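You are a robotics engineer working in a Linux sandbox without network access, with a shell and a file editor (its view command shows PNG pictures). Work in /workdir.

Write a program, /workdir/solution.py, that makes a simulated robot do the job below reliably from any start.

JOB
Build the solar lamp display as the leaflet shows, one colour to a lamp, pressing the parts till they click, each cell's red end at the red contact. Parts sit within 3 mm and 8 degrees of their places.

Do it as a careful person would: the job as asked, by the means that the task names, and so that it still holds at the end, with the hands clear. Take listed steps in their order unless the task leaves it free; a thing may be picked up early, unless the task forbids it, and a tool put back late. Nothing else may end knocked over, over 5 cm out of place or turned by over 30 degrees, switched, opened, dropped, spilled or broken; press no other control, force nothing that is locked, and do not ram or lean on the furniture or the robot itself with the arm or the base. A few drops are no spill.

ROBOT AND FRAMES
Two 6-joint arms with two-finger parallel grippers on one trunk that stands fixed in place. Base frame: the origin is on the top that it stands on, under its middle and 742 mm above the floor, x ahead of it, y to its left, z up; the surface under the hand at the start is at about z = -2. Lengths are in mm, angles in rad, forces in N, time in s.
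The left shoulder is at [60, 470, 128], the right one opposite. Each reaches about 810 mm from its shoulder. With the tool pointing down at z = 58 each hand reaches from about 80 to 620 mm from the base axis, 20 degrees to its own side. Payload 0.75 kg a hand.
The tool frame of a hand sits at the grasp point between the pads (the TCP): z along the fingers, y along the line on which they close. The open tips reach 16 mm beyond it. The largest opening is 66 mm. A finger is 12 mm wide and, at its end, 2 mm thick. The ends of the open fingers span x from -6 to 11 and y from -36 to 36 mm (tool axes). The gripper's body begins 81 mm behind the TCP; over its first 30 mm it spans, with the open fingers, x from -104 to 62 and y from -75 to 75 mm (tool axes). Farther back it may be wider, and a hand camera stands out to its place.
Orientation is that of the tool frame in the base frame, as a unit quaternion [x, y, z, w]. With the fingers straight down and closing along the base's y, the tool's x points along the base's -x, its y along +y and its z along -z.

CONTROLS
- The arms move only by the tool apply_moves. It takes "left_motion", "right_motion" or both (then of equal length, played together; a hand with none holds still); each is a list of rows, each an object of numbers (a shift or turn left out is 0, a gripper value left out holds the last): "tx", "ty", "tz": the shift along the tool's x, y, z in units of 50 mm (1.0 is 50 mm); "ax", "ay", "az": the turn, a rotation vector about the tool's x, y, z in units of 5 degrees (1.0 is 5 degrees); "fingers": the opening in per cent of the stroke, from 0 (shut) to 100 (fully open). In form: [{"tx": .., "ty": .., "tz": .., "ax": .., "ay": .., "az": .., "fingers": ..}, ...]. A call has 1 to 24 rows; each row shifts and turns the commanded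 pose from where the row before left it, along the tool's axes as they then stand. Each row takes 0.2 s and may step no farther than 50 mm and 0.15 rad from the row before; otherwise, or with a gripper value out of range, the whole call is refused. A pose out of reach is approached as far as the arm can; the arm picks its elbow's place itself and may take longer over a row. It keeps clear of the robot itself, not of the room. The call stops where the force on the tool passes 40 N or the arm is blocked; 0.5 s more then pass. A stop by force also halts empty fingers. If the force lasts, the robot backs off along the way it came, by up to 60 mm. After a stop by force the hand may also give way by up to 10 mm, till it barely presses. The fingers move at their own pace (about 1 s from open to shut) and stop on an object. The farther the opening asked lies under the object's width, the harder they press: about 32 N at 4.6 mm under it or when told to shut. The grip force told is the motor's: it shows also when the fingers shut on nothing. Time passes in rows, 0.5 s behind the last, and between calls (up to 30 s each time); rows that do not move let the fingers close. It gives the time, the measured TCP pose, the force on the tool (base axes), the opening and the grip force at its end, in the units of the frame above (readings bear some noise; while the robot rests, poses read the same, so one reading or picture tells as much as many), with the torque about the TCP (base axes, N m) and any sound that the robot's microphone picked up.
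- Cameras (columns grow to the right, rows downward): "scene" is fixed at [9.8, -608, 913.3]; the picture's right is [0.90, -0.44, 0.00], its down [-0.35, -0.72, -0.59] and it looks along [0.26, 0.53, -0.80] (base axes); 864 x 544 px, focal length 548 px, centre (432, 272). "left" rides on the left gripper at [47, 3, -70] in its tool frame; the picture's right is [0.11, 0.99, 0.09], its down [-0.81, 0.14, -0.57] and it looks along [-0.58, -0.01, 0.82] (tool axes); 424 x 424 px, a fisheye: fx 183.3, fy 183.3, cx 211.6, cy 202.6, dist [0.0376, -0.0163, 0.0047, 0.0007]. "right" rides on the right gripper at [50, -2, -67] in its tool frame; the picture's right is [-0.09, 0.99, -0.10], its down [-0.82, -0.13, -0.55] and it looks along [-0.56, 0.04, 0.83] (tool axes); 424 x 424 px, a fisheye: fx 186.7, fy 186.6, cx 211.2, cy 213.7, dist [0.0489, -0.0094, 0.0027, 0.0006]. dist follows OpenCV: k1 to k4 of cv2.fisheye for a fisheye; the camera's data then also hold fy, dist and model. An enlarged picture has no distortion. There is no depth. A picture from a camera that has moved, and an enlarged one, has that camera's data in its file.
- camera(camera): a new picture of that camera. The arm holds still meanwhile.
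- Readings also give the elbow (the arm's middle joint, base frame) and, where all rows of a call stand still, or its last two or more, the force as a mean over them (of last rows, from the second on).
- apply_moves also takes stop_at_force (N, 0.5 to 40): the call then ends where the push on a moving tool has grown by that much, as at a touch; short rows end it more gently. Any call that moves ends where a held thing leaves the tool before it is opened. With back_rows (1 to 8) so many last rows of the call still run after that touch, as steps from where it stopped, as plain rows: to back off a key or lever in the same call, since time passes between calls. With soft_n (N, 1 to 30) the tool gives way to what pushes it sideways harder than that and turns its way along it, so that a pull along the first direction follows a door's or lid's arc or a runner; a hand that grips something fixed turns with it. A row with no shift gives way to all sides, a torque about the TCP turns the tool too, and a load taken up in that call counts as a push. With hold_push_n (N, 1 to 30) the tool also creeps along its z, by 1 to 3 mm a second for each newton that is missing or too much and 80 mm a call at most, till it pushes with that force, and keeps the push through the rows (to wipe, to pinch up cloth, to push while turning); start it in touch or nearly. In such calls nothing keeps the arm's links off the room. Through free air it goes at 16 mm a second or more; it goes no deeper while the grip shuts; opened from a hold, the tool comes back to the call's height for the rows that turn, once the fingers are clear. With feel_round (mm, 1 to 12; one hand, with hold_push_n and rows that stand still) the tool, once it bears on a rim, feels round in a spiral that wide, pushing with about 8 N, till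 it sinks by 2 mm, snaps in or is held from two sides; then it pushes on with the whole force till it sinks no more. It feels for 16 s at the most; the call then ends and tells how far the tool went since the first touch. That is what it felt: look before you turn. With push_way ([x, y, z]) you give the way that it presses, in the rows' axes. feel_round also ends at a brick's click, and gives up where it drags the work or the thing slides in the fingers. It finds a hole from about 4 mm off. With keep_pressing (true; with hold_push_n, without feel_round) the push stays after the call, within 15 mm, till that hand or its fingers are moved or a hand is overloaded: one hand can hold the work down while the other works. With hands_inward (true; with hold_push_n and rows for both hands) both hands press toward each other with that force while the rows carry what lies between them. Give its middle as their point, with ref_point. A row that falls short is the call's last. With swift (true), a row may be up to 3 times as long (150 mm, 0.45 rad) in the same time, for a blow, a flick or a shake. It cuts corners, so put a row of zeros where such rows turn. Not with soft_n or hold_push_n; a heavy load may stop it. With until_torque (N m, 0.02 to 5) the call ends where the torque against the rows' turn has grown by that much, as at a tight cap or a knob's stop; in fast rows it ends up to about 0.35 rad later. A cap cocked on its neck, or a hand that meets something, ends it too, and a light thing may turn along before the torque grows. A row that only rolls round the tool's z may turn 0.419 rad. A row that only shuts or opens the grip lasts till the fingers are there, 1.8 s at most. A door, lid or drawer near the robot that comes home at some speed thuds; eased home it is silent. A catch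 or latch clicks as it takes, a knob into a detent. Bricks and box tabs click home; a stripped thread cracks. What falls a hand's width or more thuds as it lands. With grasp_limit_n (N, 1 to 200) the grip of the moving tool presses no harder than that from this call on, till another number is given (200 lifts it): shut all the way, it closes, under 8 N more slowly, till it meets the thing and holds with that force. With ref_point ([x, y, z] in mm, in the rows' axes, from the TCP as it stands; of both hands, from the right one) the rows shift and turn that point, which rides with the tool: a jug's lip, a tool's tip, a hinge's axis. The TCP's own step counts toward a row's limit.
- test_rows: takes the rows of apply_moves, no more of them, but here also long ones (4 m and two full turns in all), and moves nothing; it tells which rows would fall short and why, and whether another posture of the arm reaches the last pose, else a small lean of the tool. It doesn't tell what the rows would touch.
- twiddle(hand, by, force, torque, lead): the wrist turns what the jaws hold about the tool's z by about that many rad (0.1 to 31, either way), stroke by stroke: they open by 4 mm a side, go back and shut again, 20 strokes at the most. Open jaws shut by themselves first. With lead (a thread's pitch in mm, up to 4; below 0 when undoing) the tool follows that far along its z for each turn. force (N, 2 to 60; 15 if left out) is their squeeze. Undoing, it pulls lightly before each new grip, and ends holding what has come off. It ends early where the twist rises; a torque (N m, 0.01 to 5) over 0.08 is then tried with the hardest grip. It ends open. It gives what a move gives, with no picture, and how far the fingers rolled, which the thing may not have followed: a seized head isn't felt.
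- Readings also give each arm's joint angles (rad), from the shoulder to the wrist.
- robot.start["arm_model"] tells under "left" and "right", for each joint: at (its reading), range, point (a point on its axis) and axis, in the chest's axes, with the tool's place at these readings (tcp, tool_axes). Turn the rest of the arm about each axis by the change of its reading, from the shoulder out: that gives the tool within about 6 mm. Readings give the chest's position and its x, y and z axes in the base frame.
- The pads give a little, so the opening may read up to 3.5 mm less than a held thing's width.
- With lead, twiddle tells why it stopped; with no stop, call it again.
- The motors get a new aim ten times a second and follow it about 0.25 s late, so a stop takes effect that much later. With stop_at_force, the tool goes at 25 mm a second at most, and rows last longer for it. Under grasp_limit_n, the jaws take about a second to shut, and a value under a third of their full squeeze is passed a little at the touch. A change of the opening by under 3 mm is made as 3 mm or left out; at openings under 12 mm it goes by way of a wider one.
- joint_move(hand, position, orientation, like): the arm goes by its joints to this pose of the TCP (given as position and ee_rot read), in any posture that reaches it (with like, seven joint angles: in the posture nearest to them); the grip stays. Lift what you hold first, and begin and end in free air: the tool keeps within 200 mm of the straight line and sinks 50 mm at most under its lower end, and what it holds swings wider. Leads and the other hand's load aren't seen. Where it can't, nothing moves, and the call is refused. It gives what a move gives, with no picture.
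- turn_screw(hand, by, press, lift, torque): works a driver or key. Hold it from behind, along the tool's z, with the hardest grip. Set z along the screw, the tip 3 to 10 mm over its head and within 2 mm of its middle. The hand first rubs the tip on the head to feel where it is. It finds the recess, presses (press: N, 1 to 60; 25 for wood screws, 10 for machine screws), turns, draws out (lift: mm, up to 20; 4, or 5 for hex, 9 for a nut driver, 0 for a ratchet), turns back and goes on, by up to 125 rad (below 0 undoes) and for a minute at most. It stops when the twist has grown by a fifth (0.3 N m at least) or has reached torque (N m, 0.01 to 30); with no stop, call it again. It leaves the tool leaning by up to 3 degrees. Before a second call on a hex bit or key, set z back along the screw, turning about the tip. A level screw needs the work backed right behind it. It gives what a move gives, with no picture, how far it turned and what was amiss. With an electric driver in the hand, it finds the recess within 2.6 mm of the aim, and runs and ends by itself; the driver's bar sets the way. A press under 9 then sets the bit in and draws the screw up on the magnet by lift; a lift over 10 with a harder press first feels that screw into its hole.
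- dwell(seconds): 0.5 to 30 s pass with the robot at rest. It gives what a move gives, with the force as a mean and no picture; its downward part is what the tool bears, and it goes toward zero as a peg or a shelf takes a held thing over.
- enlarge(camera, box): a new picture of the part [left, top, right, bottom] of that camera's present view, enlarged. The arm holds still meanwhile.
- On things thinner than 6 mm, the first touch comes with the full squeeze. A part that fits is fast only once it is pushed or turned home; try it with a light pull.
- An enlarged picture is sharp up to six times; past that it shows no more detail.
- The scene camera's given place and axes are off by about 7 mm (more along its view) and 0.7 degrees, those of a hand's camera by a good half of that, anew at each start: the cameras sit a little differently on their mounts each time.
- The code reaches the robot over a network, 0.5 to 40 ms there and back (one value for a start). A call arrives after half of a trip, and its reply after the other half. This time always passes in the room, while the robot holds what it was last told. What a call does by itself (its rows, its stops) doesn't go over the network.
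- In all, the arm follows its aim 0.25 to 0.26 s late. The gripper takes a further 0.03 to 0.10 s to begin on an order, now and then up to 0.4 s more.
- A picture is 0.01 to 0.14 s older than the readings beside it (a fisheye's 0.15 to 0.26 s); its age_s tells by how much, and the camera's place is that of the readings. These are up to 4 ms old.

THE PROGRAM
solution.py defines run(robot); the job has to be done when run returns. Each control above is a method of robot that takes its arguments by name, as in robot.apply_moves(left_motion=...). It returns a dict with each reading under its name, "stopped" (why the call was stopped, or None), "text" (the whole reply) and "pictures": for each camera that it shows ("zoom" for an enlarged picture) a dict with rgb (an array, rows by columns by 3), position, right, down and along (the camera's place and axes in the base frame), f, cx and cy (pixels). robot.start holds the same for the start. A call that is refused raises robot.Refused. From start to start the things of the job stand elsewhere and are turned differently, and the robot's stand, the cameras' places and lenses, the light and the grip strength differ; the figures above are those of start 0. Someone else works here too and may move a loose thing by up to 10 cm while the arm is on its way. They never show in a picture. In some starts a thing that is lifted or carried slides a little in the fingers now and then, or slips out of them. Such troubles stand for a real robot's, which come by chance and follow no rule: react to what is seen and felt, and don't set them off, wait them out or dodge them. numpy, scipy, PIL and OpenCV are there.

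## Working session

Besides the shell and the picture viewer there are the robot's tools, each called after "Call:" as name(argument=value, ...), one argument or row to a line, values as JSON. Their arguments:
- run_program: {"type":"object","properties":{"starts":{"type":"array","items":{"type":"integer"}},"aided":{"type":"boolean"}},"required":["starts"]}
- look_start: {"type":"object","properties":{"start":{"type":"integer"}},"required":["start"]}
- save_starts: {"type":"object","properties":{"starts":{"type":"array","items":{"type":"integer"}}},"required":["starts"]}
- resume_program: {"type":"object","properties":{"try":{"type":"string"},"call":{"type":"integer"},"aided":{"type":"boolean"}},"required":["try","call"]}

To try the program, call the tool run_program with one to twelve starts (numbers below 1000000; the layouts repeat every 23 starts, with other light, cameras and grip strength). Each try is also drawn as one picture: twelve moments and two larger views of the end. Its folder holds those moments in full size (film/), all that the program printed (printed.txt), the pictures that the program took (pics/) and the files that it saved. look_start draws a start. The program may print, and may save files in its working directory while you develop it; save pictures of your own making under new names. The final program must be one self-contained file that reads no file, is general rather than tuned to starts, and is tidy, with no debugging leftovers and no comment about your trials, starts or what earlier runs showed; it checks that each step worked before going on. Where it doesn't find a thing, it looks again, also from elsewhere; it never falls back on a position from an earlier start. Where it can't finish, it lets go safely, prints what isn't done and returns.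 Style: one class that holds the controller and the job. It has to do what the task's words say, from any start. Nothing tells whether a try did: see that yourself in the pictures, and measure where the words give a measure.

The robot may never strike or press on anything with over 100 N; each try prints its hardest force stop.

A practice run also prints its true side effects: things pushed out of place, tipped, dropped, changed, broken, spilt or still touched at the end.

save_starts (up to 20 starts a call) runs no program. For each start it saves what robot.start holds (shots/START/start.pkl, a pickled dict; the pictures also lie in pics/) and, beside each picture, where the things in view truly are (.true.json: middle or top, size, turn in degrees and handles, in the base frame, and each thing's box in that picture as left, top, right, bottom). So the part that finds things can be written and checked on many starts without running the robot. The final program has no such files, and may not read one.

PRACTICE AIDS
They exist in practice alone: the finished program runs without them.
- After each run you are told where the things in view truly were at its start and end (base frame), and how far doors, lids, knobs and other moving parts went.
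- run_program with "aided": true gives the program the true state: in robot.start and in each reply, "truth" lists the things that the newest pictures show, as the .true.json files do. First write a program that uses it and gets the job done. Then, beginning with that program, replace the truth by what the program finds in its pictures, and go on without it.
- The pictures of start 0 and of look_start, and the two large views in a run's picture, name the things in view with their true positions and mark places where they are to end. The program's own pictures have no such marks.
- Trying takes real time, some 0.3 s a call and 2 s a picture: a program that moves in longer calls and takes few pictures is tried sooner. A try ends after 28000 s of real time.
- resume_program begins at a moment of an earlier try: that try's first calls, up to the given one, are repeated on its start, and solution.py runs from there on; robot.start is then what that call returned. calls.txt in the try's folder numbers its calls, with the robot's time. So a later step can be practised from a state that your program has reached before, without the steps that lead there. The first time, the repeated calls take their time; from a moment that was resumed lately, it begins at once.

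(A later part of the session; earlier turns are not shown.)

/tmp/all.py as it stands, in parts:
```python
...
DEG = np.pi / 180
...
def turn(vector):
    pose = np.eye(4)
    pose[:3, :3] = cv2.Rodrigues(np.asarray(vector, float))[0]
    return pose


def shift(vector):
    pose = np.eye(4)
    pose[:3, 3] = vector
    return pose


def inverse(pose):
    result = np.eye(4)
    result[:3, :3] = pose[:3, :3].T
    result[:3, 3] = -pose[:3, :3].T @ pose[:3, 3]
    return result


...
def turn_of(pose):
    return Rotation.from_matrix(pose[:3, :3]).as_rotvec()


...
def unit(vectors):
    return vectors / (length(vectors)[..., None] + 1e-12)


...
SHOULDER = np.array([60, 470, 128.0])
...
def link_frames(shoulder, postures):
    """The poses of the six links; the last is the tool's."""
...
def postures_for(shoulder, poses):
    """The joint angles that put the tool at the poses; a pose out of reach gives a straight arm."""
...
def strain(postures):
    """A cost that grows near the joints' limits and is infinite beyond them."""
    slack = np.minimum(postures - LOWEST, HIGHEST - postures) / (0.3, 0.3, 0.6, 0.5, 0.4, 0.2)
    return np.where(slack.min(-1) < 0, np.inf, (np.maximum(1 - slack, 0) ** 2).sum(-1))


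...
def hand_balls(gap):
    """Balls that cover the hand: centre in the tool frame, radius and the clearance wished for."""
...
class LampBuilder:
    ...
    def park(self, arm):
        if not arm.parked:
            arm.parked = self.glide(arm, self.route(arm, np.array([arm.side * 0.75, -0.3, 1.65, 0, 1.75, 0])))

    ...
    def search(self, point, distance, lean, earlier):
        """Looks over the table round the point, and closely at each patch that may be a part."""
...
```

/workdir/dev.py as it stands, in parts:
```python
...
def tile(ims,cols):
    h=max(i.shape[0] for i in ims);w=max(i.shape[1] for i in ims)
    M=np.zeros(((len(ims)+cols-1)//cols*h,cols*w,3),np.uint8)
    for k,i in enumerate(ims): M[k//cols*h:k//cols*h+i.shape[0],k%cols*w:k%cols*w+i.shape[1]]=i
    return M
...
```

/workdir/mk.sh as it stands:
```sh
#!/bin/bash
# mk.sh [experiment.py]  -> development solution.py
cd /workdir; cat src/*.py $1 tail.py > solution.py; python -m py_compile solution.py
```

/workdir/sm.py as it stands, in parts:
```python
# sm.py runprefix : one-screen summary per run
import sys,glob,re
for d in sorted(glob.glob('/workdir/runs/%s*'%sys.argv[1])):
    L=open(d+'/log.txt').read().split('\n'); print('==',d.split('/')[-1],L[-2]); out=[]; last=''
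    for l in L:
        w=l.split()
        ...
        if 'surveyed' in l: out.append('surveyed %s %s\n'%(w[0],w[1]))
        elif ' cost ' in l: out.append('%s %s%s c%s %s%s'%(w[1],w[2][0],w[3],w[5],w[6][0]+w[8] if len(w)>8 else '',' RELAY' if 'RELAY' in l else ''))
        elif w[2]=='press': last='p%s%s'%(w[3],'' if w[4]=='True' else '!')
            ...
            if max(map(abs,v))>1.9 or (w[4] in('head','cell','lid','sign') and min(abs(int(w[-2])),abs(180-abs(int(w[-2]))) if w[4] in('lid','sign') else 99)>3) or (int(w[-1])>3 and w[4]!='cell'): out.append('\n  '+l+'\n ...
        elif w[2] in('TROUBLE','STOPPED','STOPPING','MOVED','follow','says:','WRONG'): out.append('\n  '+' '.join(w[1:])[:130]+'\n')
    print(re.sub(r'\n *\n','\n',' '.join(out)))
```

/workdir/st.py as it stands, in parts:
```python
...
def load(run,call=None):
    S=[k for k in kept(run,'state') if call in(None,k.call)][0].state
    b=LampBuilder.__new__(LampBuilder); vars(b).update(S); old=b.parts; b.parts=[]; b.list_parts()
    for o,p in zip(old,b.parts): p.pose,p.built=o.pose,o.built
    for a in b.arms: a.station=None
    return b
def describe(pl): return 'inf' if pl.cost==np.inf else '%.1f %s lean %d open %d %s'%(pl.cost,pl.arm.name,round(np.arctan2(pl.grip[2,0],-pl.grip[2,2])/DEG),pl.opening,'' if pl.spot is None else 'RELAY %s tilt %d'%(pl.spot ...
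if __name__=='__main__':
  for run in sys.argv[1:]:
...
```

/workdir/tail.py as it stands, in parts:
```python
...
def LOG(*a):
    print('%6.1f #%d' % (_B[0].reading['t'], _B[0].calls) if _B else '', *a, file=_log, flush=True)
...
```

```bash
cd /workdir && python sm.py 022
```

```text
== 022_start1 1517.6 #1106 real 932 cpu 120
surveyed 245.2 #146
 #146 ospike c0.2 l-55 p24 a0.89; #182 wspike c0.8 l-65 p24 a0.91; #219 bspike c0.6 r-65 p18 a0.75; #256 otube c1.8 l-75 
  #260 MOVED orange tube [198.0, 97.0, 9.0] [174.0, 116.0, 9.0] 90
  #261 MOVED orange tube [174.0, 116.0, 9.0] [141.0, 137.0, 9.0] 90
  #264 TROUBLE the orange tube is not where it was
 #268 otube c0.6 l-65 p12 a0.78; #300 wtube c0.4 l-65 p12 a0.7; #338 btube c2.7 r-45 
  #356 TROUBLE the black tube is not where it was
 #362 btube c3.1 r-55 
  #369 TROUBLE the black tube is not where it was
 #375 btube c3.1 r-45 
  #382 TROUBLE the black tube is not where it was
 #388 btube c3.3 l-55 p18 a0.77; #424 olens c0.0 r-25 p12 a0.63; #459 wlens c0.0 r-25 p12 a0.62; #490 blens c0.0 r-25 p18 a0.67; #525 ohead c0.0 r-25 p24 a0.62; #558 whead c0.0 r-25 
  #575 MOVED orange lens [260.0, -64.0, 166.0] [260.0, -66.0, 132.0] 0
 p18 a0.58; #590 bhead c0.0 r-25 p18 a0.65; #623 ocell c1.0 l70 p18! PUSH p12 a0.81; #667 wcell c3.8 l50 p18! PUSH p12 a0.79; 
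  1017.6 #711   TRUE white cell [ 83.9  -0.8 -16.6] -1 0
 #711 bcell c8.5 l-90 RELAY 
  #713 says: left hand out of reach, approached as far as the arm can: row 22 (row 22: the arm would meet the robot's body; short by
  #716 says: left hand out of reach, approached as far as the arm can: row 1 (row 1: the arm would meet the robot's body; short by 7
  #718 says: left hand out of reach, approached as far as the arm can: row 1 (row 1: the arm would meet the robot's body; short by 1
  #719 says: left hand out of reach, approached as far as the arm can: row 1 (row 1: the arm would meet the robot's body; short by 2
  #720 says: left hand out of reach, approached as far as the arm can: row 1 (row 1: the arm would meet the robot's body; short by 1
  #721 says: left hand out of reach, approached as far as the arm can: row 1 (row 1: the arm would meet the robot's body; short by 1
  #722 says: left hand out of reach, approached as far as the arm can: row 1 (row 1: the arm would meet the robot's body; short by 1
  #723 says: left hand out of reach, approached as far as the arm can: row 1 (row 1: the arm would meet the robot's body; short by 1
  #724 says: left hand out of reach, approached as far as the arm can: row 1 (row 1: the arm would meet the robot's body; short by 1
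  #727 says: left hand out of reach, approached as far as the arm can: row 4 (row 4: the arm would meet the robot's body; short by 5
  #728 TROUBLE the fingers did not get round the black cell
 #728 bcell c7.0 l-90 RELAY 
  #733 says: left hand out of reach, approached as far as the arm can: row 8 (row 8: the arm would meet the robot's body; short by 1
  #735 says: left hand out of reach, approached as far as the arm can: row 1 (row 1: the arm would meet the robot's body; short by 1
  #736 says: left hand out of reach, approached as far as the arm can: row 1 (row 1: the arm would meet the robot's body; short by 1
  #737 says: left hand out of reach, approached as far as the arm can: row 1 (row 1: the arm would meet the robot's body; short by 2
  #738 says: left hand out of reach, approached as far as the arm can: row 1 (row 1: the arm would meet the robot's body; short by 2
  #739 says: left hand out of reach, approached as far as the arm can: row 1 (row 1: the arm would meet the robot's body; short by 1
  #740 says: left hand out of reach, approached as far as the arm can: row 1 (row 1: the arm would meet the robot's body; short by 2
  #741 says: left hand out of reach, approached as far as the arm can: row 1 (row 1: the arm would meet the robot's body; short by 2
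  #744 says: left hand out of reach, approached as far as the arm can: row 4 (row 4: the arm would meet the robot's body; short by 4
  #745 TROUBLE the fingers did not get round the black cell
 #745 bcell c5.9 l-80 RELAY 
  #752 says: left hand out of reach, approached as far as the arm can: row 1 (row 1: the arm would meet the robot's body; short by 2
  #753 says: left hand out of reach, approached as far as the arm can: row 1 (row 1: the arm would meet the robot's body; short by 2
  #754 says: left hand out of reach, approached as far as the arm can: row 1 (row 1: the arm would meet the robot's body; short by 1
  #755 says: left hand out of reach, approached as far as the arm can: row 1 (row 1: the arm would meet the robot's body; short by 1
  #756 says: left hand out of reach, approached as far as the arm can: row 1 (row 1: the arm would meet the robot's body; short by 1
  #757 says: left hand out of reach, approached as far as the arm can: row 1 (row 1: the arm would meet the robot's body; short by 1
  #758 says: left hand out of reach, approached as far as the arm can: row 1 (row 1: the arm would meet the robot's body; short by 1
  #761 says: left hand out of reach, approached as far as the arm can: row 3 (row 3: the arm would meet the robot's body; short by 5
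  #762 TROUBLE the fingers did not get round the black cell
 #762 bcell c6.6 l-90 RELAY 
  #767 says: left hand out of reach, approached as far as the arm can: row 7 (row 7: the arm would meet the robot's body; short by 1
  #769 says: left hand out of reach, approached as far as the arm can: row 1 (row 1: the arm would meet the robot's body; short by 2
  #770 says: left hand out of reach, approached as far as the arm can: row 1 (row 1: the arm would meet the robot's body; short by 1
  #771 says: left hand out of reach, approached as far as the arm can: row 1 (row 1: the arm would meet the robot's body; short by 2
  #772 says: left hand out of reach, approached as far as the arm can: row 1 (row 1: the arm would meet the robot's body; short by 2
  #773 says: left hand out of reach, approached as far as the arm can: row 1 (row 1: the arm would meet the robot's body; short by 2
  #774 says: left hand out of reach, approached as far as the arm can: row 1 (row 1: the arm would meet the robot's body; short by 2
  #775 says: left hand out of reach, approached as far as the arm can: row 1 (row 1: the arm would meet the robot's body; short by 2
  #778 says: left hand out of reach, approached as far as the arm can: row 3 (row 3: the arm would meet the robot's body; short by 5
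  #779 TROUBLE the fingers did not get round the black cell
 #779 bcell c6.5 l-90 RELAY 
  #784 says: left hand out of reach, approached as far as the arm can: row 8 (row 8: the arm would meet the robot's body; short by 7
  #786 says: left hand out of reach, approached as far as the arm can: row 1 (row 1: the arm would meet the robot's body; short by 2
  #787 says: left hand out of reach, approached as far as the arm can: row 1 (row 1: the arm would meet the robot's body; short by 2
  #788 says: left hand out of reach, approached as far as the arm can: row 1 (row 1: the arm would meet the robot's body; short by 1
  #789 says: left hand out of reach, approached as far as the arm can: row 1 (row 1: the arm would meet the robot's body; short by 1
  #790 says: left hand out of reach, approached as far as the arm can: row 1 (row 1: the arm would meet the robot's body; short by 1
  #791 says: left hand out of reach, approached as far as the arm can: row 1 (row 1: the arm would meet the robot's body; short by 1
  #792 says: left hand out of reach, approached as far as the arm can: row 1 (row 1: the arm would meet the robot's body; short by 1
  #795 says: left hand out of reach, approached as far as the arm can: row 6 (row 6: the arm would meet the robot's body; short by 6
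  #796 TROUBLE the fingers did not get round the black cell
 #796 bcell c6.6 l-90 RELAY 
  #801 says: left hand out of reach, approached as far as the arm can: row 11 (row 11: the arm would meet the robot's body; short by
  #803 says: left hand out of reach, approached as far as the arm can: row 1 (row 1: the arm would meet the robot's body; short by 2
  #804 says: left hand out of reach, approached as far as the arm can: row 1 (row 1: the arm would meet the robot's body; short by 2
  #805 says: left hand out of reach, approached as far as the arm can: row 1 (row 1: the arm would meet the robot's body; short by 1
  #806 says: left hand out of reach, approached as far as the arm can: row 1 (row 1: the arm would meet the robot's body; short by 1
  #807 says: left hand out of reach, approached as far as the arm can: row 1 (row 1: the arm would meet the robot's body; short by 1
  #808 says: left hand out of reach, approached as far as the arm can: row 1 (row 1: the arm would meet the robot's body; short by 1
  #809 says: left hand out of reach, approached as far as the arm can: row 1 (row 1: the arm would meet the robot's body; short by 1
  #812 says: left hand out of reach, approached as far as the arm can: row 6 (row 6: the arm would meet the robot's body; short by 6
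  #813 TROUBLE the fingers did not get round the black cell
 #813 bcell c6.3 l-80 RELAY 
  #818 says: left hand out of reach, approached as far as the arm can: row 11 (row 11: the arm would meet the robot's body; short by
  #820 says: left hand out of reach, approached as far as the arm can: row 1 (row 1: the arm would meet the robot's body; short by 2
  #821 says: left hand out of reach, approached as far as the arm can: row 1 (row 1: the arm would meet the robot's body; short by 2
  #822 says: left hand out of reach, approached as far as the arm can: row 1 (row 1: the arm would meet the robot's body; short by 1
  #823 says: left hand out of reach, approached as far as the arm can: row 1 (row 1: the arm would meet the robot's body; short by 1
  #824 says: left hand out of reach, approached as far as the arm can: row 1 (row 1: the arm would meet the robot's body; short by 1
  #825 says: left hand out of reach, approached as far as the arm can: row 1 (row 1: the arm would meet the robot's body; short by 1
  #826 says: left hand out of reach, approached as far as the arm can: row 1 (row 1: the arm would meet the robot's body; short by 1
  #829 says: left hand out of reach, approached as far as the arm can: row 6 (row 6: the arm would meet the robot's body; short by 6
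  #830 TROUBLE the fingers did not get round the black cell
 #830 bcell c6.6 l-90 RELAY 
  #835 says: left hand out of reach, approached as far as the arm can: row 11 (row 11: the arm would meet the robot's body; short by
  #837 says: left hand out of reach, approached as far as the arm can: row 1 (row 1: the arm would meet the robot's body; short by 2
  #838 says: left hand out of reach, approached as far as the arm can: row 1 (row 1: the arm would meet the robot's body; short by 1
  #839 says: left hand out of reach, approached as far as the arm can: row 1 (row 1: the arm would meet the robot's body; short by 1
  #840 says: left hand out of reach, approached as far as the arm can: row 1 (row 1: the arm would meet the robot's body; short by 1
  #841 says: left hand out of reach, approached as far as the arm can: row 1 (row 1: the arm would meet the robot's body; short by 1
  #842 says: left hand out of reach, approached as far as the arm can: row 1 (row 1: the arm would meet the robot's body; short by 2
  #843 says: left hand out of reach, approached as far as the arm can: row 1 (row 1: the arm would meet the robot's body; short by 1
  #846 says: left hand out of reach, approached as far as the arm can: row 7 (row 7: the arm would meet the robot's body; short by 5
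  #847 TROUBLE the fingers did not get round the black cell
 #847 bcell c6.8 l-90 RELAY 
  #852 says: left hand out of reach, approached as far as the arm can: row 11 (row 11: the arm would meet the robot's body; short by
  #854 says: left hand out of reach, approached as far as the arm can: row 1 (row 1: the arm would meet the robot's body; short by 2
  #855 says: left hand out of reach, approached as far as the arm can: row 1 (row 1: the arm would meet the robot's body; short by 1
  #856 says: left hand out of reach, approached as far as the arm can: row 1 (row 1: the arm would meet the robot's body; short by 1
  #857 says: left hand out of reach, approached as far as the arm can: row 1 (row 1: the arm would meet the robot's body; short by 1
  #858 says: left hand out of reach, approached as far as the arm can: row 1 (row 1: the arm would meet the robot's body; short by 2
  #859 says: left hand out of reach, approached as far as the arm can: row 1 (row 1: the arm would meet the robot's body; short by 1
  #860 says: left hand out of reach, approached as far as the arm can: row 1 (row 1: the arm would meet the robot's body; short by 1
  #863 says: left hand out of reach, approached as far as the arm can: row 6 (row 6: the arm would meet the robot's body; short by 6
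  #864 TROUBLE the fingers did not get round the black cell
 #864 bcell c6.9 l-90 RELAY 
  #869 says: left hand out of reach, approached as far as the arm can: row 11 (row 11: the arm would meet the robot's body; short by
  #871 says: left hand out of reach, approached as far as the arm can: row 1 (row 1: the arm would meet the robot's body; short by 2
  #872 says: left hand out of reach, approached as far as the arm can: row 1 (row 1: the arm would meet the robot's body; short by 1
  #873 says: left hand out of reach, approached as far as the arm can: row 1 (row 1: the arm would meet the robot's body; short by 2
  #874 says: left hand out of reach, approached as far as the arm can: row 1 (row 1: the arm would meet the robot's body; short by 1
  #875 says: left hand out of reach, approached as far as the arm can: row 1 (row 1: the arm would meet the robot's body; short by 2
  #876 says: left hand out of reach, approached as far as the arm can: row 1 (row 1: the arm would meet the robot's body; short by 1
  #877 says: left hand out of reach, approached as far as the arm can: row 1 (row 1: the arm would meet the robot's body; short by 2
  #880 says: left hand out of reach, approached as far as the arm can: row 6 (row 6: the arm would meet the robot's body; short by 5
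  #881 TROUBLE the fingers did not get round the black cell
 #881 bcell c7.2 l-90 RELAY 
  #886 says: left hand out of reach, approached as far as the arm can: row 11 (row 11: the arm would meet the robot's body; short by
  #888 says: left hand out of reach, approached as far as the arm can: row 1 (row 1: the arm would meet the robot's body; short by 2
  #889 says: left hand out of reach, approached as far as the arm can: row 1 (row 1: the arm would meet the robot's body; short by 1
  #890 says: left hand out of reach, approached as far as the arm can: row 1 (row 1: the arm would meet the robot's body; short by 2
  #891 says: left hand out of reach, approached as far as the arm can: row 1 (row 1: the arm would meet the robot's body; short by 1
  #892 says: left hand out of reach, approached as far as the arm can: row 1 (row 1: the arm would meet the robot's body; short by 1
  #893 says: left hand out of reach, approached as far as the arm can: row 1 (row 1: the arm would meet the robot's body; short by 1
  #894 says: left hand out of reach, approached as far as the arm can: row 1 (row 1: the arm would meet the robot's body; short by 1
< truncated lines 137-450 >
...rm can: row 1 (row 1: the arm would meet the robot's body; short by 
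  #739 says: right hand out of reach, approached as far as the arm can: row 1 (row 1: the arm would meet the robot's body; short by 
  #740 says: right hand out of reach, approached as far as the arm can: row 1 (row 1: the arm would meet the robot's body; short by 
  #741 says: right hand out of reach, approached as far as the arm can: row 1 (row 1: the arm would meet the robot's body; short by 
  #742 says: right hand out of reach, approached as far as the arm can: row 1 (row 1: the arm would meet the robot's body; short by 
  #745 says: right hand out of reach, approached as far as the arm can: row 4 (row 4: the arm would meet the robot's body; short by 
  #746 TROUBLE the fingers did not get round the black lens
 #746 blens c0.7 r-45 
  #751 says: right hand out of reach, approached as far as the arm can: row 8 (row 8: the arm would meet the robot's body; short by 
  #753 says: right hand out of reach, approached as far as the arm can: row 1 (row 1: the arm would meet the robot's body; short by 
  #754 says: right hand out of reach, approached as far as the arm can: row 1 (row 1: the arm would meet the robot's body; short by 
  #755 says: right hand out of reach, approached as far as the arm can: row 1 (row 1: the arm would meet the robot's body; short by 
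  #756 says: right hand out of reach, approached as far as the arm can: row 1 (row 1: the arm would meet the robot's body; short by 
  #757 says: right hand out of reach, approached as far as the arm can: row 1 (row 1: the arm would meet the robot's body; short by 
  #758 says: right hand out of reach, approached as far as the arm can: row 1 (row 1: the arm would meet the robot's body; short by 
  #759 says: right hand out of reach, approached as far as the arm can: row 1 (row 1: the arm would meet the robot's body; short by 
  #762 says: right hand out of reach, approached as far as the arm can: row 4 (row 4: the arm would meet the robot's body; short by 
  #763 TROUBLE the fingers did not get round the black lens
 #763 blens c0.7 r-45 
  #768 says: right hand out of reach, approached as far as the arm can: row 8 (row 8: the arm would meet the robot's body; short by 
  #770 says: right hand out of reach, approached as far as the arm can: row 1 (row 1: the arm would meet the robot's body; short by 
  #771 says: right hand out of reach, approached as far as the arm can: row 1 (row 1: the arm would meet the robot's body; short by 
  #772 says: right hand out of reach, approached as far as the arm can: row 1 (row 1: the arm would meet the robot's body; short by 
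  #773 says: right hand out of reach, approached as far as the arm can: row 1 (row 1: the arm would meet the robot's body; short by 
  #774 says: right hand out of reach, approached as far as the arm can: row 1 (row 1: the arm would meet the robot's body; short by 
  #775 says: right hand out of reach, approached as far as the arm can: row 1 (row 1: the arm would meet the robot's body; short by 
  #776 says: right hand out of reach, approached as far as the arm can: row 1 (row 1: the arm would meet the robot's body; short by 
  #779 says: right hand out of reach, approached as far as the arm can: row 4 (row 4: the arm would meet the robot's body; short by 
  #780 TROUBLE the fingers did not get round the black lens
 #780 blens c0.7 r-45 
  #785 says: right hand out of reach, approached as far as the arm can: row 8 (row 8: the arm would meet the robot's body; short by 
  #787 says: right hand out of reach, approached as far as the arm can: row 1 (row 1: the arm would meet the robot's body; short by 
  #788 says: right hand out of reach, approached as far as the arm can: row 1 (row 1: the arm would meet the robot's body; short by 
  #789 says: right hand out of reach, approached as far as the arm can: row 1 (row 1: the arm would meet the robot's body; short by 
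  #790 says: right hand out of reach, approached as far as the arm can: row 1 (row 1: the arm would meet the robot's body; short by 
  #791 says: right hand out of reach, approached as far as the arm can: row 1 (row 1: the arm would meet the robot's body; short by 
  #792 says: right hand out of reach, approached as far as the arm can: row 1 (row 1: the arm would meet the robot's body; short by 
  #793 says: right hand out of reach, approached as far as the arm can: row 1 (row 1: the arm would meet the robot's body; short by 
  #796 says: right hand out of reach, approached as far as the arm can: row 4 (row 4: the arm would meet the robot's body; short by 
  #797 TROUBLE the fingers did not get round the black lens
 #797 blens c0.7 r-45 
  #802 says: right hand out of reach, approached as far as the arm can: row 8 (row 8: the arm would meet the robot's body; short by 
  #804 says: right hand out of reach, approached as far as the arm can: row 1 (row 1: the arm would meet the robot's body; short by 
  #805 says: right hand out of reach, approached as far as the arm can: row 1 (row 1: the arm would meet the robot's body; short by 
  #806 says: right hand out of reach, approached as far as the arm can: row 1 (row 1: the arm would meet the robot's body; short by 
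  #807 says: right hand out of reach, approached as far as the arm can: row 1 (row 1: the arm would meet the robot's body; short by 
  #808 says: right hand out of reach, approached as far as the arm can: row 1 (row 1: the arm would meet the robot's body; short by 
  #809 says: right hand out of reach, approached as far as the arm can: row 1 (row 1: the arm would meet the robot's body; short by 
  #810 says: right hand out of reach, approached as far as the arm can: row 1 (row 1: the arm would meet the robot's body; short by 
  #813 says: right hand out of reach, approached as far as the arm can: row 4 (row 4: the arm would meet the robot's body; short by 
  #814 TROUBLE the fingers did not get round the black lens
 #814 blens c0.7 r-45 
  #819 says: right hand out of reach, approached as far as the arm can: row 8 (row 8: the arm would meet the robot's body; short by 
  #821 says: right hand out of reach, approached as far as the arm can: row 1 (row 1: the arm would meet the robot's body; short by 
  #822 says: right hand out of reach, approached as far as the arm can: row 1 (row 1: the arm would meet the robot's body; short by 
  #823 says: right hand out of reach, approached as far as the arm can: row 1 (row 1: the arm would meet the robot's body; short by 
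  #824 says: right hand out of reach, approached as far as the arm can: row 1 (row 1: the arm would meet the robot's body; short by 
  #825 says: right hand out of reach, approached as far as the arm can: row 1 (row 1: the arm would meet the robot's body; short by 
  #826 says: right hand out of reach, approached as far as the arm can: row 1 (row 1: the arm would meet the robot's body; short by 
  #827 says: right hand out of reach, approached as far as the arm can: row 1 (row 1: the arm would meet the robot's body; short by 
  #830 says: right hand out of reach, approached as far as the arm can: row 4 (row 4: the arm would meet the robot's body; short by 
  #831 TROUBLE the fingers did not get round the black lens
 #831 blens c0.7 r-45 
  #836 says: right hand out of reach, approached as far as the arm can: row 8 (row 8: the arm would meet the robot's body; short by 
  #838 says: right hand out of reach, approached as far as the arm can: row 1 (row 1: the arm would meet the robot's body; short by 
  #839 says: right hand out of reach, approached as far as the arm can: row 1 (row 1: the arm would meet the robot's body; short by 
  #840 says: right hand out of reach, approached as far as the arm can: row 1 (row 1: the arm would meet the robot's body; short by 
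  #841 says: right hand out of reach, approached as far as the arm can: row 1 (row 1: the arm would meet the robot's body; short by 
  #842 says: right hand out of reach, approached as far as the arm can: row 1 (row 1: the arm would meet the robot's body; short by 
  #843 says: right hand out of reach, approached as far as the arm can: row 1 (row 1: the arm would meet the robot's body; short by 
  #844 says: right hand out of reach, approached as far as the arm can: row 1 (row 1: the arm would meet the robot's body; short by 
  #847 says: right hand out of reach, approached as far as the arm can: row 4 (row 4: the arm would meet the robot's body; short by 
  #848 TROUBLE the fingers did not get round the black lens
 #848 blens c0.7 r-45 
  #853 says: right hand out of reach, approached as far as the arm can: row 8 (row 8: the arm would meet the robot's body; short by 
  #855 says: right hand out of reach, approached as far as the arm can: row 1 (row 1: the arm would meet the robot's body; short by 
  #856 says: right hand out of reach, approached as far as the arm can: row 1 (row 1: the arm would meet the robot's body; short by 
  #857 says: right hand out of reach, approached as far as the arm can: row 1 (row 1: the arm would meet the robot's body; short by 
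  #858 says: right hand out of reach, approached as far as the arm can: row 1 (row 1: the arm would meet the robot's body; short by 
  #859 says: right hand out of reach, approached as far as the arm can: row 1 (row 1: the arm would meet the robot's body; short by 
  #860 says: right hand out of reach, approached as far as the arm can: row 1 (row 1: the arm would meet the robot's body; short by 
  #861 says: right hand out of reach, approached as far as the arm can: row 1 (row 1: the arm would meet the robot's body; short by 
  #864 says: right hand out of reach, approached as far as the arm can: row 4 (row 4: the arm would meet the robot's body; short by 
  #865 TROUBLE the fingers did not get round the black lens
 #865 blens c0.7 r-45 
  #870 says: right hand out of reach, approached as far as the arm can: row 8 (row 8: the arm would meet the robot's body; short by 
  #872 says: right hand out of reach, approached as far as the arm can: row 1 (row 1: the arm would meet the robot's body; short by 
  #873 says: right hand out of reach, approached as far as the arm can: row 1 (row 1: the arm would meet the robot's body; short by 
  #874 says: right hand out of reach, approached as far as the arm can: row 1 (row 1: the arm would meet the robot's body; short by 
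  #875 says: right hand out of reach, approached as far as the arm can: row 1 (row 1: the arm would meet the robot's body; short by 
  #876 says: right hand out of reach, approached as far as the arm can: row 1 (row 1: the arm would meet the robot's body; short by 
  #877 says: right hand out of reach, approached as far as the arm can: row 1 (row 1: the arm would meet the robot's body; short by 
  #878 says: right hand out of reach, approached as far as the arm can: row 1 (row 1: the arm would meet the robot's body; short by 
  #881 says: right hand out of reach, approached as far as the arm can: row 4 (row 4: the arm would meet the robot's body; short by 
  #882 TROUBLE the fingers did not get round the black lens
 #882 blens c0.7 r-45 
  #887 says: right hand out of reach, approached as far as the arm can: row 8 (row 8: the arm would meet the robot's body; short by 
  #889 says: right hand out of reach, approached as far as the arm can: row 1 (row 1: the arm would meet the robot's body; short by 
  #890 says: right hand out of reach, approached as far as the arm can: row 1 (row 1: the arm would meet the robot's body; short by 
  #891 says: right hand out of reach, approached as far as the arm can: row 1 (row 1: the arm would meet the robot's body; short by 
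  #892 says: right hand out of reach, approached as far as the arm can: row 1 (row 1: the arm would meet the robot's body; short by 
  #893 says: right hand out of reach, approached as far as the arm can: row 1 (row 1: the arm would meet the robot's body; short by 
  #894 says: right hand out of reach, approached as far as the arm can: row 1 (row 1: the arm would meet the robot's body; short by 
  #895 says: right hand out of reach, approached as far as the arm can: row 1 (row 1: the arm would meet the robot's body; short by 
  #898 says: right hand out of reach, approached as far as the arm can: row 4 (row 4: the arm would meet the robot's body; short by 
  #899 TROUBLE the fingers did not get round the black lens
 #899 blens c0.7 r-45 
  #904 says: right hand out of reach, approached as far as the arm can: row 8 (row 8: the arm would meet the robot's body; short by 
  #906 says: right hand out of reach, approached as far as the arm can: row 1 (row 1: the arm would meet the robot's body; short by 
  #907 says: right hand out of reach, approached as far as the arm can: row 1 (row 1: the arm would meet the robot's body; short by 
  #908 says: right hand out of reach, approached as far as the arm can: row 1 (row 1: the arm would meet the robot's body; short by 
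  #909 says: right hand out of reach, approached as far as the arm can: row 1 (row 1: the arm would meet the robot's body; short by 
  #910 says: right hand out of reach, approached as far as the arm can: row 1 (row 1: the arm would meet the robot's body; short by 
  #911 says: right hand out of reach, approached as far as the arm can: row 1 (row 1: the arm would meet the robot's body; short by 
  #912 says: right hand out of reach, approached as far as the arm can: row 1 (row 1: the arm would meet the robot's body; short by 
  #915 says: right hand out of reach, approached as far as the arm can: row 4 (row 4: the arm would meet the robot's body; short by 
  #916 TROUBLE the fingers did not get round the black lens
 #916 blens c0.7 r-45 
  #921 says: right hand out of reach, approached as far as the arm can: row 8 (row 8: the arm would meet the robot's body; short by 
  #923 says: right hand out of reach, approached as far as the arm can: row 1 (row 1: the arm would meet the robot's body; short by 
  #924 says: right hand out of reach, approached as far as the arm can: row 1 (row 1: the arm would meet the robot's body; short by 
  #925 says: right hand out of reach, approached as far as the arm can: row 1 (row 1: the arm would meet the robot's body; short by 
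  #926 says: right hand out of reach, approached as far as the arm can: row 1 (row 1: the arm would meet the robot's body; short by 
  #927 says: right hand out of reach, approached as far as the arm can: row 1 (row 1: the arm would meet the robot's body; short by 
  #928 says: right hand out of reach, approached as far as the arm can: row 1 (row 1: the arm would meet the robot's body; short by 
  #929 says: right hand out of reach, approached as far as the arm can: row 1 (row 1: the arm would meet the robot's body; short by 
  #932 says: right hand out of reach, approached as far as the arm can: row 4 (row 4: the arm would meet the robot's body; short by 
  #933 TROUBLE the fingers did not get round the black lens
  #933 STOPPING Traceback (most recent call last):
```

```bash
cd /workdir && python - <<'E'
s=open('sm.py').read()
s=s.replace("        elif w[2] in('TROUBLE','STOPPED','STOPPING','MOVED','follow','says:','WRONG'): out","        elif w[2] in('TROUBLE','STOPPED','STOPPING','MOVED','follow','says:','WRONG') and count(re.sub(r'[-\\d.]+','',' '.join(w[2:]))[:45]): out")
s=s.replace("out=[]; last=''","out=[]; last=''; N={}")
s=s.replace("elif ' cost ' in l: out","elif ' cost ' in l and count(w[2]+w[3],4): out")
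s=s.replace("import sys,glob,re\n","import sys,glob,re\ndef count(k,m=2):\n    N[k]=N.get(k,0)+1; return N[k]<=m\n")
open('sm.py','w').write(s)
E
python sm.py 022_start[23] ; grep -m3 says runs/022_start5/log.txt;  grep -h says runs/022_start*/log.txt | grep -o "row [0-9]*: [^;]*;" | sed 's/row [0-9]*//' | sort | uniq -c
```

```text
== 022_start2 1687.1 #1134 real 1074 cpu 128
surveyed 487.8 #270
 #270 ospike c0.0 l-55 p18 a0.8; #306 wspike c8.1 l-75 RELAY #328 wspike c0.0 l-55 
  #342 says: stopped in row 9 (left hand): the held thing left the tool; the commanded pose is now the measured one
  #342 STOPPED left stopped in row 9 (left hand): the held thing left the tool; the commanded pose is now the measured one
  #342 TROUBLE the white spike did not come up
  #345 TROUBLE the white spike is not in the fingers
 #349 wspike c5.6 l-75 p24 a0.83; #384 bspike c0.0 l-55 p24 a0.7; #421 otube c2.7 l-75 p24 a0.69; #461 wtube c0.2 l-55 
  #472 MOVED white tube [500.0, 160.0, 8.0] [497.0, 162.0, 8.0] 90
 p18 a0.69; #494 btube c0.0 l-55 p18 a0.66; #527 olens c0.0 r-25 p24 a0.65; #566 wlens c0.0 r-25 p24 a0.65; #604 blens c0.2 r-35 p18 a0.64; #676 ohead c0.1 r-25 p24 a0.67; #711 whead c0.0 r-25 p18 a0.69; #750 bhead c5.2 r-35 RELAY 
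  #764 MOVED black head [676.0, -425.0, 12.0] [676.0, -427.0, 12.0] 0
 #776 bhead c0.0 l-25 p24 a0.58; #814 ocell c1.9 r-110 p18 a0.76; 
  1287.8 #854   TRUE orange cell [-440.1  -41.9 -187.2] 177 0
 #854 wcell c1.7 l110 
  #866 says: left hand out of reach, approached as far as the arm can: row 2 (row 2: the arm would meet the robot's body; short by 4
  #867 TROUBLE the fingers did not get round the white cell
 #867 wcell c1.6 l110 
  #877 says: left hand out of reach, approached as far as the arm can: row 3 (row 3: the arm would meet the robot's body; short by 4
  #878 TROUBLE the fingers did not get round the white cell
 #878 wcell c1.7 l110 p18! PUSH p12 a0.7; #922 bcell c0.6 l100 p6 a0.68; #959 olid c0.0 r-25 p12 a0.79; #994 wlid c0.0 r-25 p18 a0.79; #1028 blid c0.2 l-35 p18 a0.64; #1066 psign c5.1 l65 RELAY p12! a0.9;
== 022_start3 1286.5 #909 real 878 cpu 83
surveyed 268.2 #157
 #157 ospike c1.3 l-65 p24 a0.8; #198 wspike c7.6 l-85 RELAY #218 wspike c0.0 l-55 p18 a0.86; #250 bspike c0.0 l-55 p18 a0.79; #283 otube c0.3 l-55 p24 a0.65; #319 wtube c1.2 l-75 p24 a0.74; #356 btube c0.0 l-55 p18 a0.72; #386 olens c0.0 r-25 p24 a0.61; #421 wlens c0.0 r-25 p18 a0.61; #457 blens c0.0 r-25 p18 a0.66; #493 ohead c0.0 r-25 p24 a0.62; #536 whead c0.0 r-25 p18 a0.64; #572 bhead c0.0 r-25 p24 a0.6; #608 ocell c2.0 l110 p6 a0.72; 
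   891.5 #643   TRUE orange cell [-202.6  289.6 -167.7] 173 0
 #643 wcell c0.9 l100 p12 a0.64; 
   945.1 #679   TRUE white cell [ 0.1 -0.3  2.1] 0 55
 #679 bcell c4.2 l70 
  #711 MOVED black lens [208.0, 19.0, 165.0] [208.0, 22.0, 165.0] 2
  #711 MOVED black head [208.0, 19.0, 200.0] [208.0, 23.0, 200.0] 2
 p18! PUSH 
  #712 MOVED black lens [208.0, 22.0, 165.0] [208.0, 19.0, 165.0] 0
  #712 MOVED black head [208.0, 23.0, 200.0] [208.0, 19.0, 200.0] 0
 p6 a0.76; #722 olid c0.0 r-25 p18 a0.71; #770 wlid c1.8 r-25 p18 a0.79; #809 blid c0.0 r-25 p12 a0.58; #847 psign c6.4 l55 RELAY p12! a0.74;
 798.5 #528    says: right hand out of reach, approached as far as the arm can: row 2 (row 2: the arm would meet the robot's body; short by 7.0 mm and 0.0 rad)
 800.8 #530    says: right hand out of reach, approached as far as the arm can: row 1 (row 1: the arm would meet the robot's body; short by 22.0 mm and 0.017 rad)
 801.5 #531    says: right hand out of reach, approached as far as the arm can: row 1 (row 1: the arm would meet the robot's body; short by 16.0 mm and 0.017 rad)
      7 : joint 5 at its end (1 is at the shoulder);
      2 : joint 6 at its end (1 is at the shoulder);
    417 : the arm would meet the robot's body;
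```

```bash
cd /workdir && grep -h -B3 "at its end" runs/022_start*/log.txt | cut -c1-170 | head -12; cat > x6.py <<'E'

def rows_of(arm, aims):
    poses = link_frames(arm.shoulder, np.vstack([arm.aim, aims]))[5]
    steps = [inverse(a) @ c for a, c in zip(poses, poses[1:])]
    return [dict(zip(('tx', 'ty', 'tz', 'ax', 'ay', 'az'), np.r_[s[:3, 3] / 50, turn_of(s) / (5 * DEG)].tolist())) for s in steps]
def exp(b):
    rng = np.random.default_rng(0); out = []
    for a in b.arms: b.park(a)
    t0 = time.time()
    while len(out) < 900 and time.time() - t0 < 420:
        arm = b.arms[len(out) % 2]; pole = len(out) % 3 == 2
        tilt = rng.uniform(0, 70) * DEG * (rng.random() < 0.85)
        R = turn(rng.uniform(0, 7) * Z) @ turn((np.pi - tilt) * Y) @ turn(rng.uniform(0, 7) * Z)
        z = rng.choice([rng.uniform(15, 70), rng.uniform(15, 300)])
        if pole: o = 0 * Z; d = turn(arm.side * rng.uniform(-0.4, 1.5) * Z)[:3, 0]; rs = np.linspace(230, 30, 18)
        else: o = arm.shoulder * (1, 1, 0); d = turn(-arm.side * rng.uniform(-1.0, 1.9) * Z)[:3, 0]; rs = np.linspace(320, 100, 18)
        Q = postures_for(arm.shoulder, np.array([shift(o + r * d + z * Z) @ R for r in rs]))
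        ok = np.isfinite(strain(Q)) & np.r_[True, np.abs(np.diff(Q, axis=0)).max(1) < 0.4]; n = np.argmin(np.r_[ok, False])
        if n < 12: continue
        Q = np.vstack([np.linspace(arm.aim, Q[0], 8)[1:-1], Q[:n]])
        try: r = b.robot.test_rows(**{arm.name + '_motion': rows_of(arm, Q)})
        except b.robot.Refused as e: r = {'text': 'REFUSED ' + str(e)}
        if len(out) < 3: LOG(r)
        out.append((arm.side, pole, Q, r['text']))
    pickle.dump(out, open('keepout.pkl', 'wb'))
E
./mk.sh x6.py
```

```text
1268.9 #914   down [-11.4  30.3  85.1]
1271.7 #915 TROUBLE the fingers did not get round the black cell
1271.7 #915 black cell cost 6.9 left lean -90 open 29 RELAY [173.5 108.8   4.2]
1275.3 #917    says: left hand out of reach, approached as far as the arm can: row 3 (row 3: joint 5 at its end (1 is at the shoulder); short by 10.0 mm and 0.0 rad)
1276.3 #919   see 0.77 0.49 [127.9 353.5   4.7] [-0.4  0.1 -1.3] [0.  0.1 0.1]
1277.2 #920    says: left hand out of reach, approached as far as the arm can: row 1 (row 1: joint 5 at its end (1 is at the shoulder); short by 30.0 mm and 0.035 rad)
--
1462.5 #1069   down [-10.7  28.4  87.8]
1465.2 #1070 TROUBLE the fingers did not get round the black cell
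1465.2 #1070 black cell cost 7.3 left lean -90 open 29 RELAY [173.5 108.8   4.2]
1469.0 #1072    says: left hand out of reach, approached as far as the arm can: row 2 (row 2: joint 5 at its end (1 is at the shoulder); short by 13.0 mm and 0.017 rad)
1469.9 #1073    says: left hand out of reach, approached as far as the arm can: row 2 (row 2: joint 5 at its end (1 is at the shoulder); short by 4.0 mm and 0.052 rad)
```

Call:
run_program(
  starts=[0],
  aided=true,
)

```text
start 0: the program ran to its end; ended at 18 s after 902 calls; force stops 0; side effects: none; picture: runs/023_start0/film.png
truly, at the start (base frame, mm): lamp display stand middle [273.0, 41.0, 28.0], turned -91.0 degrees; price sign middle [303.0, 313.0, 53.0], turned -2.0 degrees; black lamp spike middle [391.0, 90.0, 9.0], turned -46.0 degrees; black lamp tube middle [328.0, 384.0, 59.0], turned -12.0 degrees; black lamp lens middle [530.0, -300.0, 28.0], turned 98.0 degrees; black lamp head middle [493.0, -377.0, 13.0], turned -159.0 degrees; rechargeable cell middle [204.0, 454.0, 14.0], turned 94.0 degrees; black lamp lid middle [285.0, -464.0, 10.0], turned 173.0 degrees; white lamp spike middle [411.0, 493.0, 10.0], turned -56.0 degrees; white lamp tube middle [452.0, 270.0, 10.0], turned 50.0 degrees; white lamp lens middle [381.0, 3.0, 28.0], turned -98.0 degrees; white lamp head middle [28.0, -330.0, 13.0], turned 35.0 degrees; rechargeable cell middle [233.0, 326.0, 14.0], turned -36.0 degrees; white lamp lid middle [380.0, -222.0, 10.0], turned -132.0 degrees; orange lamp spike middle [196.0, 355.0, 16.0], turned -83.0 degrees; orange lamp tube middle [369.0, 200.0, 10.0], turned -84.0 degrees
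truly, at the end (base frame, mm): lamp display stand middle [273.0, 41.0, 28.0], turned -91.0 degrees; price sign middle [303.0, 313.0, 53.0], turned -2.0 degrees; black lamp spike middle [391.0, 90.0, 9.0], turned -46.0 degrees; black lamp tube middle [328.0, 384.0, 59.0], turned -12.0 degrees; black lamp lens middle [530.0, -300.0, 28.0], turned 98.0 degrees; black lamp head middle [493.0, -377.0, 13.0], turned -159.0 degrees; rechargeable cell middle [204.0, 454.0, 14.0], turned 94.0 degrees; black lamp lid middle [285.0, -464.0, 10.0], turned 173.0 degrees; white lamp spike middle [411.0, 493.0, 10.0], turned -56.0 degrees; white lamp tube middle [452.0, 270.0, 10.0], turned 50.0 degrees; white lamp lens middle [381.0, 3.0, 28.0], turned -98.0 degrees; rechargeable cell middle [233.0, 326.0, 14.0], turned -36.0 degrees; white lamp lid middle [380.0, -222.0, 10.0], turned -132.0 degrees; orange lamp spike middle [196.0, 355.0, 16.0], turned -83.0 degrees; orange lamp tube middle [369.0, 200.0, 10.0], turned -84.0 degrees; orange lamp lens middle [429.0, -112.0, 28.0], turned 156.0 degrees
```

```bash
cd /workdir && cut -c1-900 runs/023_start0/log.txt; python - <<'E'
import pickle,re,collections
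D=pickle.load(open('/workdir/runs/023_start0/keepout.pkl','rb')); print(len(D))
print(collections.Counter((p,re.sub(r'[\d.]+','',t)[:90]) for s,p,Q,t in D).most_common(12))
E
```

```text
   9.3 #2 {'stopped': None, 'text': 'every row is in reach', 'every row is in reach': '', 'truth': [{'name': 'lamp display stand', 'centre': [273.0, 41.0, 28.0], 'size': [374.0, 114.0, 60.0], 'yaw': -91.0, 'tilt': 0, 'foot_top_z': [-2.0, 59.0]}, {'name': 'price sign', 'centre': [303.0, 313.0, 53.0], 'size': [62.0, 4.0, 94.0], 'yaw': -2.0, 'tilt': 2, 'foot_top_z': [7.0, 100.0]}, {'name': 'black lamp spike', 'centre': [391.0, 90.0, 9.0], 'size': [23.0, 23.0, 83.0], 'yaw': -46.0, 'tilt': 83, 'foot_top_z': [-12.0, 29.0]}, {'name': 'black lamp tube', 'centre': [328.0, 384.0, 59.0], 'size': [23.0, 23.0, 104.0], 'yaw': -12.0, 'tilt': 0, 'foot_top_z': [7.0, 111.0]}, {'name': 'black lamp lens', 'centre': [530.0, -300.0, 28.0], 'size': [52.0, 52.0, 60.0], 'yaw': 98.0, 'tilt': 0, 'foot_top_z': [-2.0, 59.0]}, {'name': 'black lamp head', 'centre': [493.0, -377.0, 13.0], 'size': [58.0, 58.0, 30.0], 'y
   9.3 #2 {'stopped': None, 'text': "right hand would fall short: row 19, 20, 21, 22, 23, 24 (row 19: the arm would meet the robot's body; short by 11.0 mm and 0.0 rad; no clear posture reaches the last pose from here)", 'right hand would fall short': "row 19, 20, 21, 22, 23, 24 (row 19: the arm would meet the robot's body; short by 11.0 mm and 0.0 rad; no clear posture reaches the last pose from here)", 'truth': [{'name': 'lamp display stand', 'centre': [273.0, 41.0, 28.0], 'size': [374.0, 114.0, 60.0], 'yaw': -91.0, 'tilt': 0, 'foot_top_z': [-2.0, 59.0]}, {'name': 'price sign', 'centre': [303.0, 313.0, 53.0], 'size': [62.0, 4.0, 94.0], 'yaw': -2.0, 'tilt': 2, 'foot_top_z': [7.0, 100.0]}, {'name': 'black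 lamp spike', 'centre': [391.0, 90.0, 9.0], 'size': [23.0, 23.0, 83.0], 'yaw': -46.0, 'tilt': 83, 'foot_top_z': [-12.0, 29.0]}, {'name': 'black lamp tube', 'centre': [328.0, 384.0, 59.0]
   9.3 #2 {'stopped': None, 'text': "left hand would fall short: row 13, 14, 15, 16, 17, 18, 19, 20, 21, 22, 23 (row 13: the arm would meet the robot's body; short by 15.0 mm and 0.0 rad; no clear posture reaches the last pose from here)", 'left hand would fall short': "row 13, 14, 15, 16, 17, 18, 19, 20, 21, 22, 23 (row 13: the arm would meet the robot's body; short by 15.0 mm and 0.0 rad; no clear posture reaches the last pose from here)", 'truth': [{'name': 'lamp display stand', 'centre': [273.0, 41.0, 28.0], 'size': [374.0, 114.0, 60.0], 'yaw': -91.0, 'tilt': 0, 'foot_top_z': [-2.0, 59.0]}, {'name': 'price sign', 'centre': [303.0, 313.0, 53.0], 'size': [62.0, 4.0, 94.0], 'yaw': -2.0, 'tilt': 2, 'foot_top_z': [7.0, 100.0]}, {'name': 'black lamp spike', 'centre': [391.0, 90.0, 9.0], 'size': [23.0, 23.0, 83.0], 'yaw': -46.0, 'tilt': 83, 'foot_top_z': [-12.0, 29.0]}, {'name': 'black lamp
   9.3 #2 real 105 cpu 3
900
[((False, 'every row is in reach'), 182), ((False, "right hand would fall short: row , , , , ,  (row : the arm would meet the robot's body; sh"), 50), ((False, "left hand would fall short: row , , ,  (row : the arm would meet the robot's body; short b"), 46), ((True, 'every row is in reach'), 43), ((False, "right hand would fall short: row , , , ,  (row : the arm would meet the robot's body; shor"), 41), ((False, "right hand would fall short: row , , ,  (row : the arm would meet the robot's body; short "), 40), ((False, "left hand would fall short: row , , , ,  (row : the arm would meet the robot's body; short"), 37), ((False, "left hand would fall short: row , ,  (row : the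 arm would meet the robot's body; short by "), 35), ((False, "left hand would fall short: row , , , , ,  (row : the arm would meet the robot's body; sho"), 31), ((True, "left hand would fall short: row , , , , ,  (row : the arm would meet the robot's body; sho"), 28), ((False, "right hand would fall short: row , ,  (row : the arm would meet the robot's body; short by"), 27), ((True, "right hand would fall short: row , , , ,  (row : the arm would meet the robot's body; shor"), 23)]
```

```bash
cd /workdir && export OPENBLAS_NUM_THREADS=1 && cat > ko.py <<'E'
from dev import *
import re
D=pickle.load(open('/workdir/runs/023_start0/keepout.pkl','rb'))
B={False:[],True:[]}; OK={False:[],True:[]}
for s,pole,Q,t in D:
    sh=SHOULDER*(1,s,1); T=link_frames(sh,Q)[5]
    m=re.search(r'\(row (\d+): ([^;]*); short by ([\d.]+) mm',t)
    if not m: OK[pole].append((s,Q[-1])); continue
    i=int(m.group(1))-1
    if 'body' not in m.group(2): print(m.group(2),Q[i]); continue
    if i<7: continue
    d=unit(T[i-1,:3,3]-T[i,:3,3]); B[pole].append((s,postures_for(sh,shift(d*float(m.group(3)))@T[i])))
hb=hand_balls(66)
def geo(L):
    s=np.array([a for a,_ in L]); Q=np.array([q for _,q in L]); T=link_frames(0*Z,Q)[5]; T[:,:3,3]+=SHOULDER*np.c_[s*0+1,s,s*0+1]
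    return s,Q,T
if __name__=='__main__':
  ims=[]
  for pole in (False,True):
    s,Q,T=geo(B[pole]); print(len(s))
    o=np.c_[s*0+60,s*470,s*0]*(not pole)
    P=hb[:,:3]@T[:,:3,:3].swapaxes(1,2)+(T[:,:3,3]-o)[:,None]
    d=np.hypot(P[...,0],P[...,1])-hb[:,3]
    im=np.zeros((600,600,3),np.uint8); im[::75]=60; im[:,::75]=60
    for k in range(len(s)):
        for j in range(len(hb)):
            c=(255,255,255) if j<56 else (0,255,0) if j<61 else (0,0,255) if j<63 else (255,128,0) if j<66 else (0,255,255)
            cv2.circle(im,(int(d[k,j]*1.5),int(600-P[k,j,2]*1.5)),1,c,-1)
    ims.append(im)
    im=np.zeros((600,600,3),np.uint8); im[::75]=60; im[:,::75]=60
    for k in range(len(s)):
        for j in range(len(hb)):
            if P[k,j,2]<110:
                c=(255,255,255) if j<56 else (0,255,0) if j<61 else (0,0,255) if j<63 else (255,128,0) if j<66 else (0,255,255)
                p=unit(P[k,j,:2])*d[k,j]*(1,1 if pole else s[k]); cv2.circle(im,(int(300+p[0]*1.5),int(300-p[1]*1.5)),1,c,-1)
    ims.append(im)
  cv2.imwrite('v/a.png',tile(ims,2))
E
python ko.py
```

```text
410
256
```

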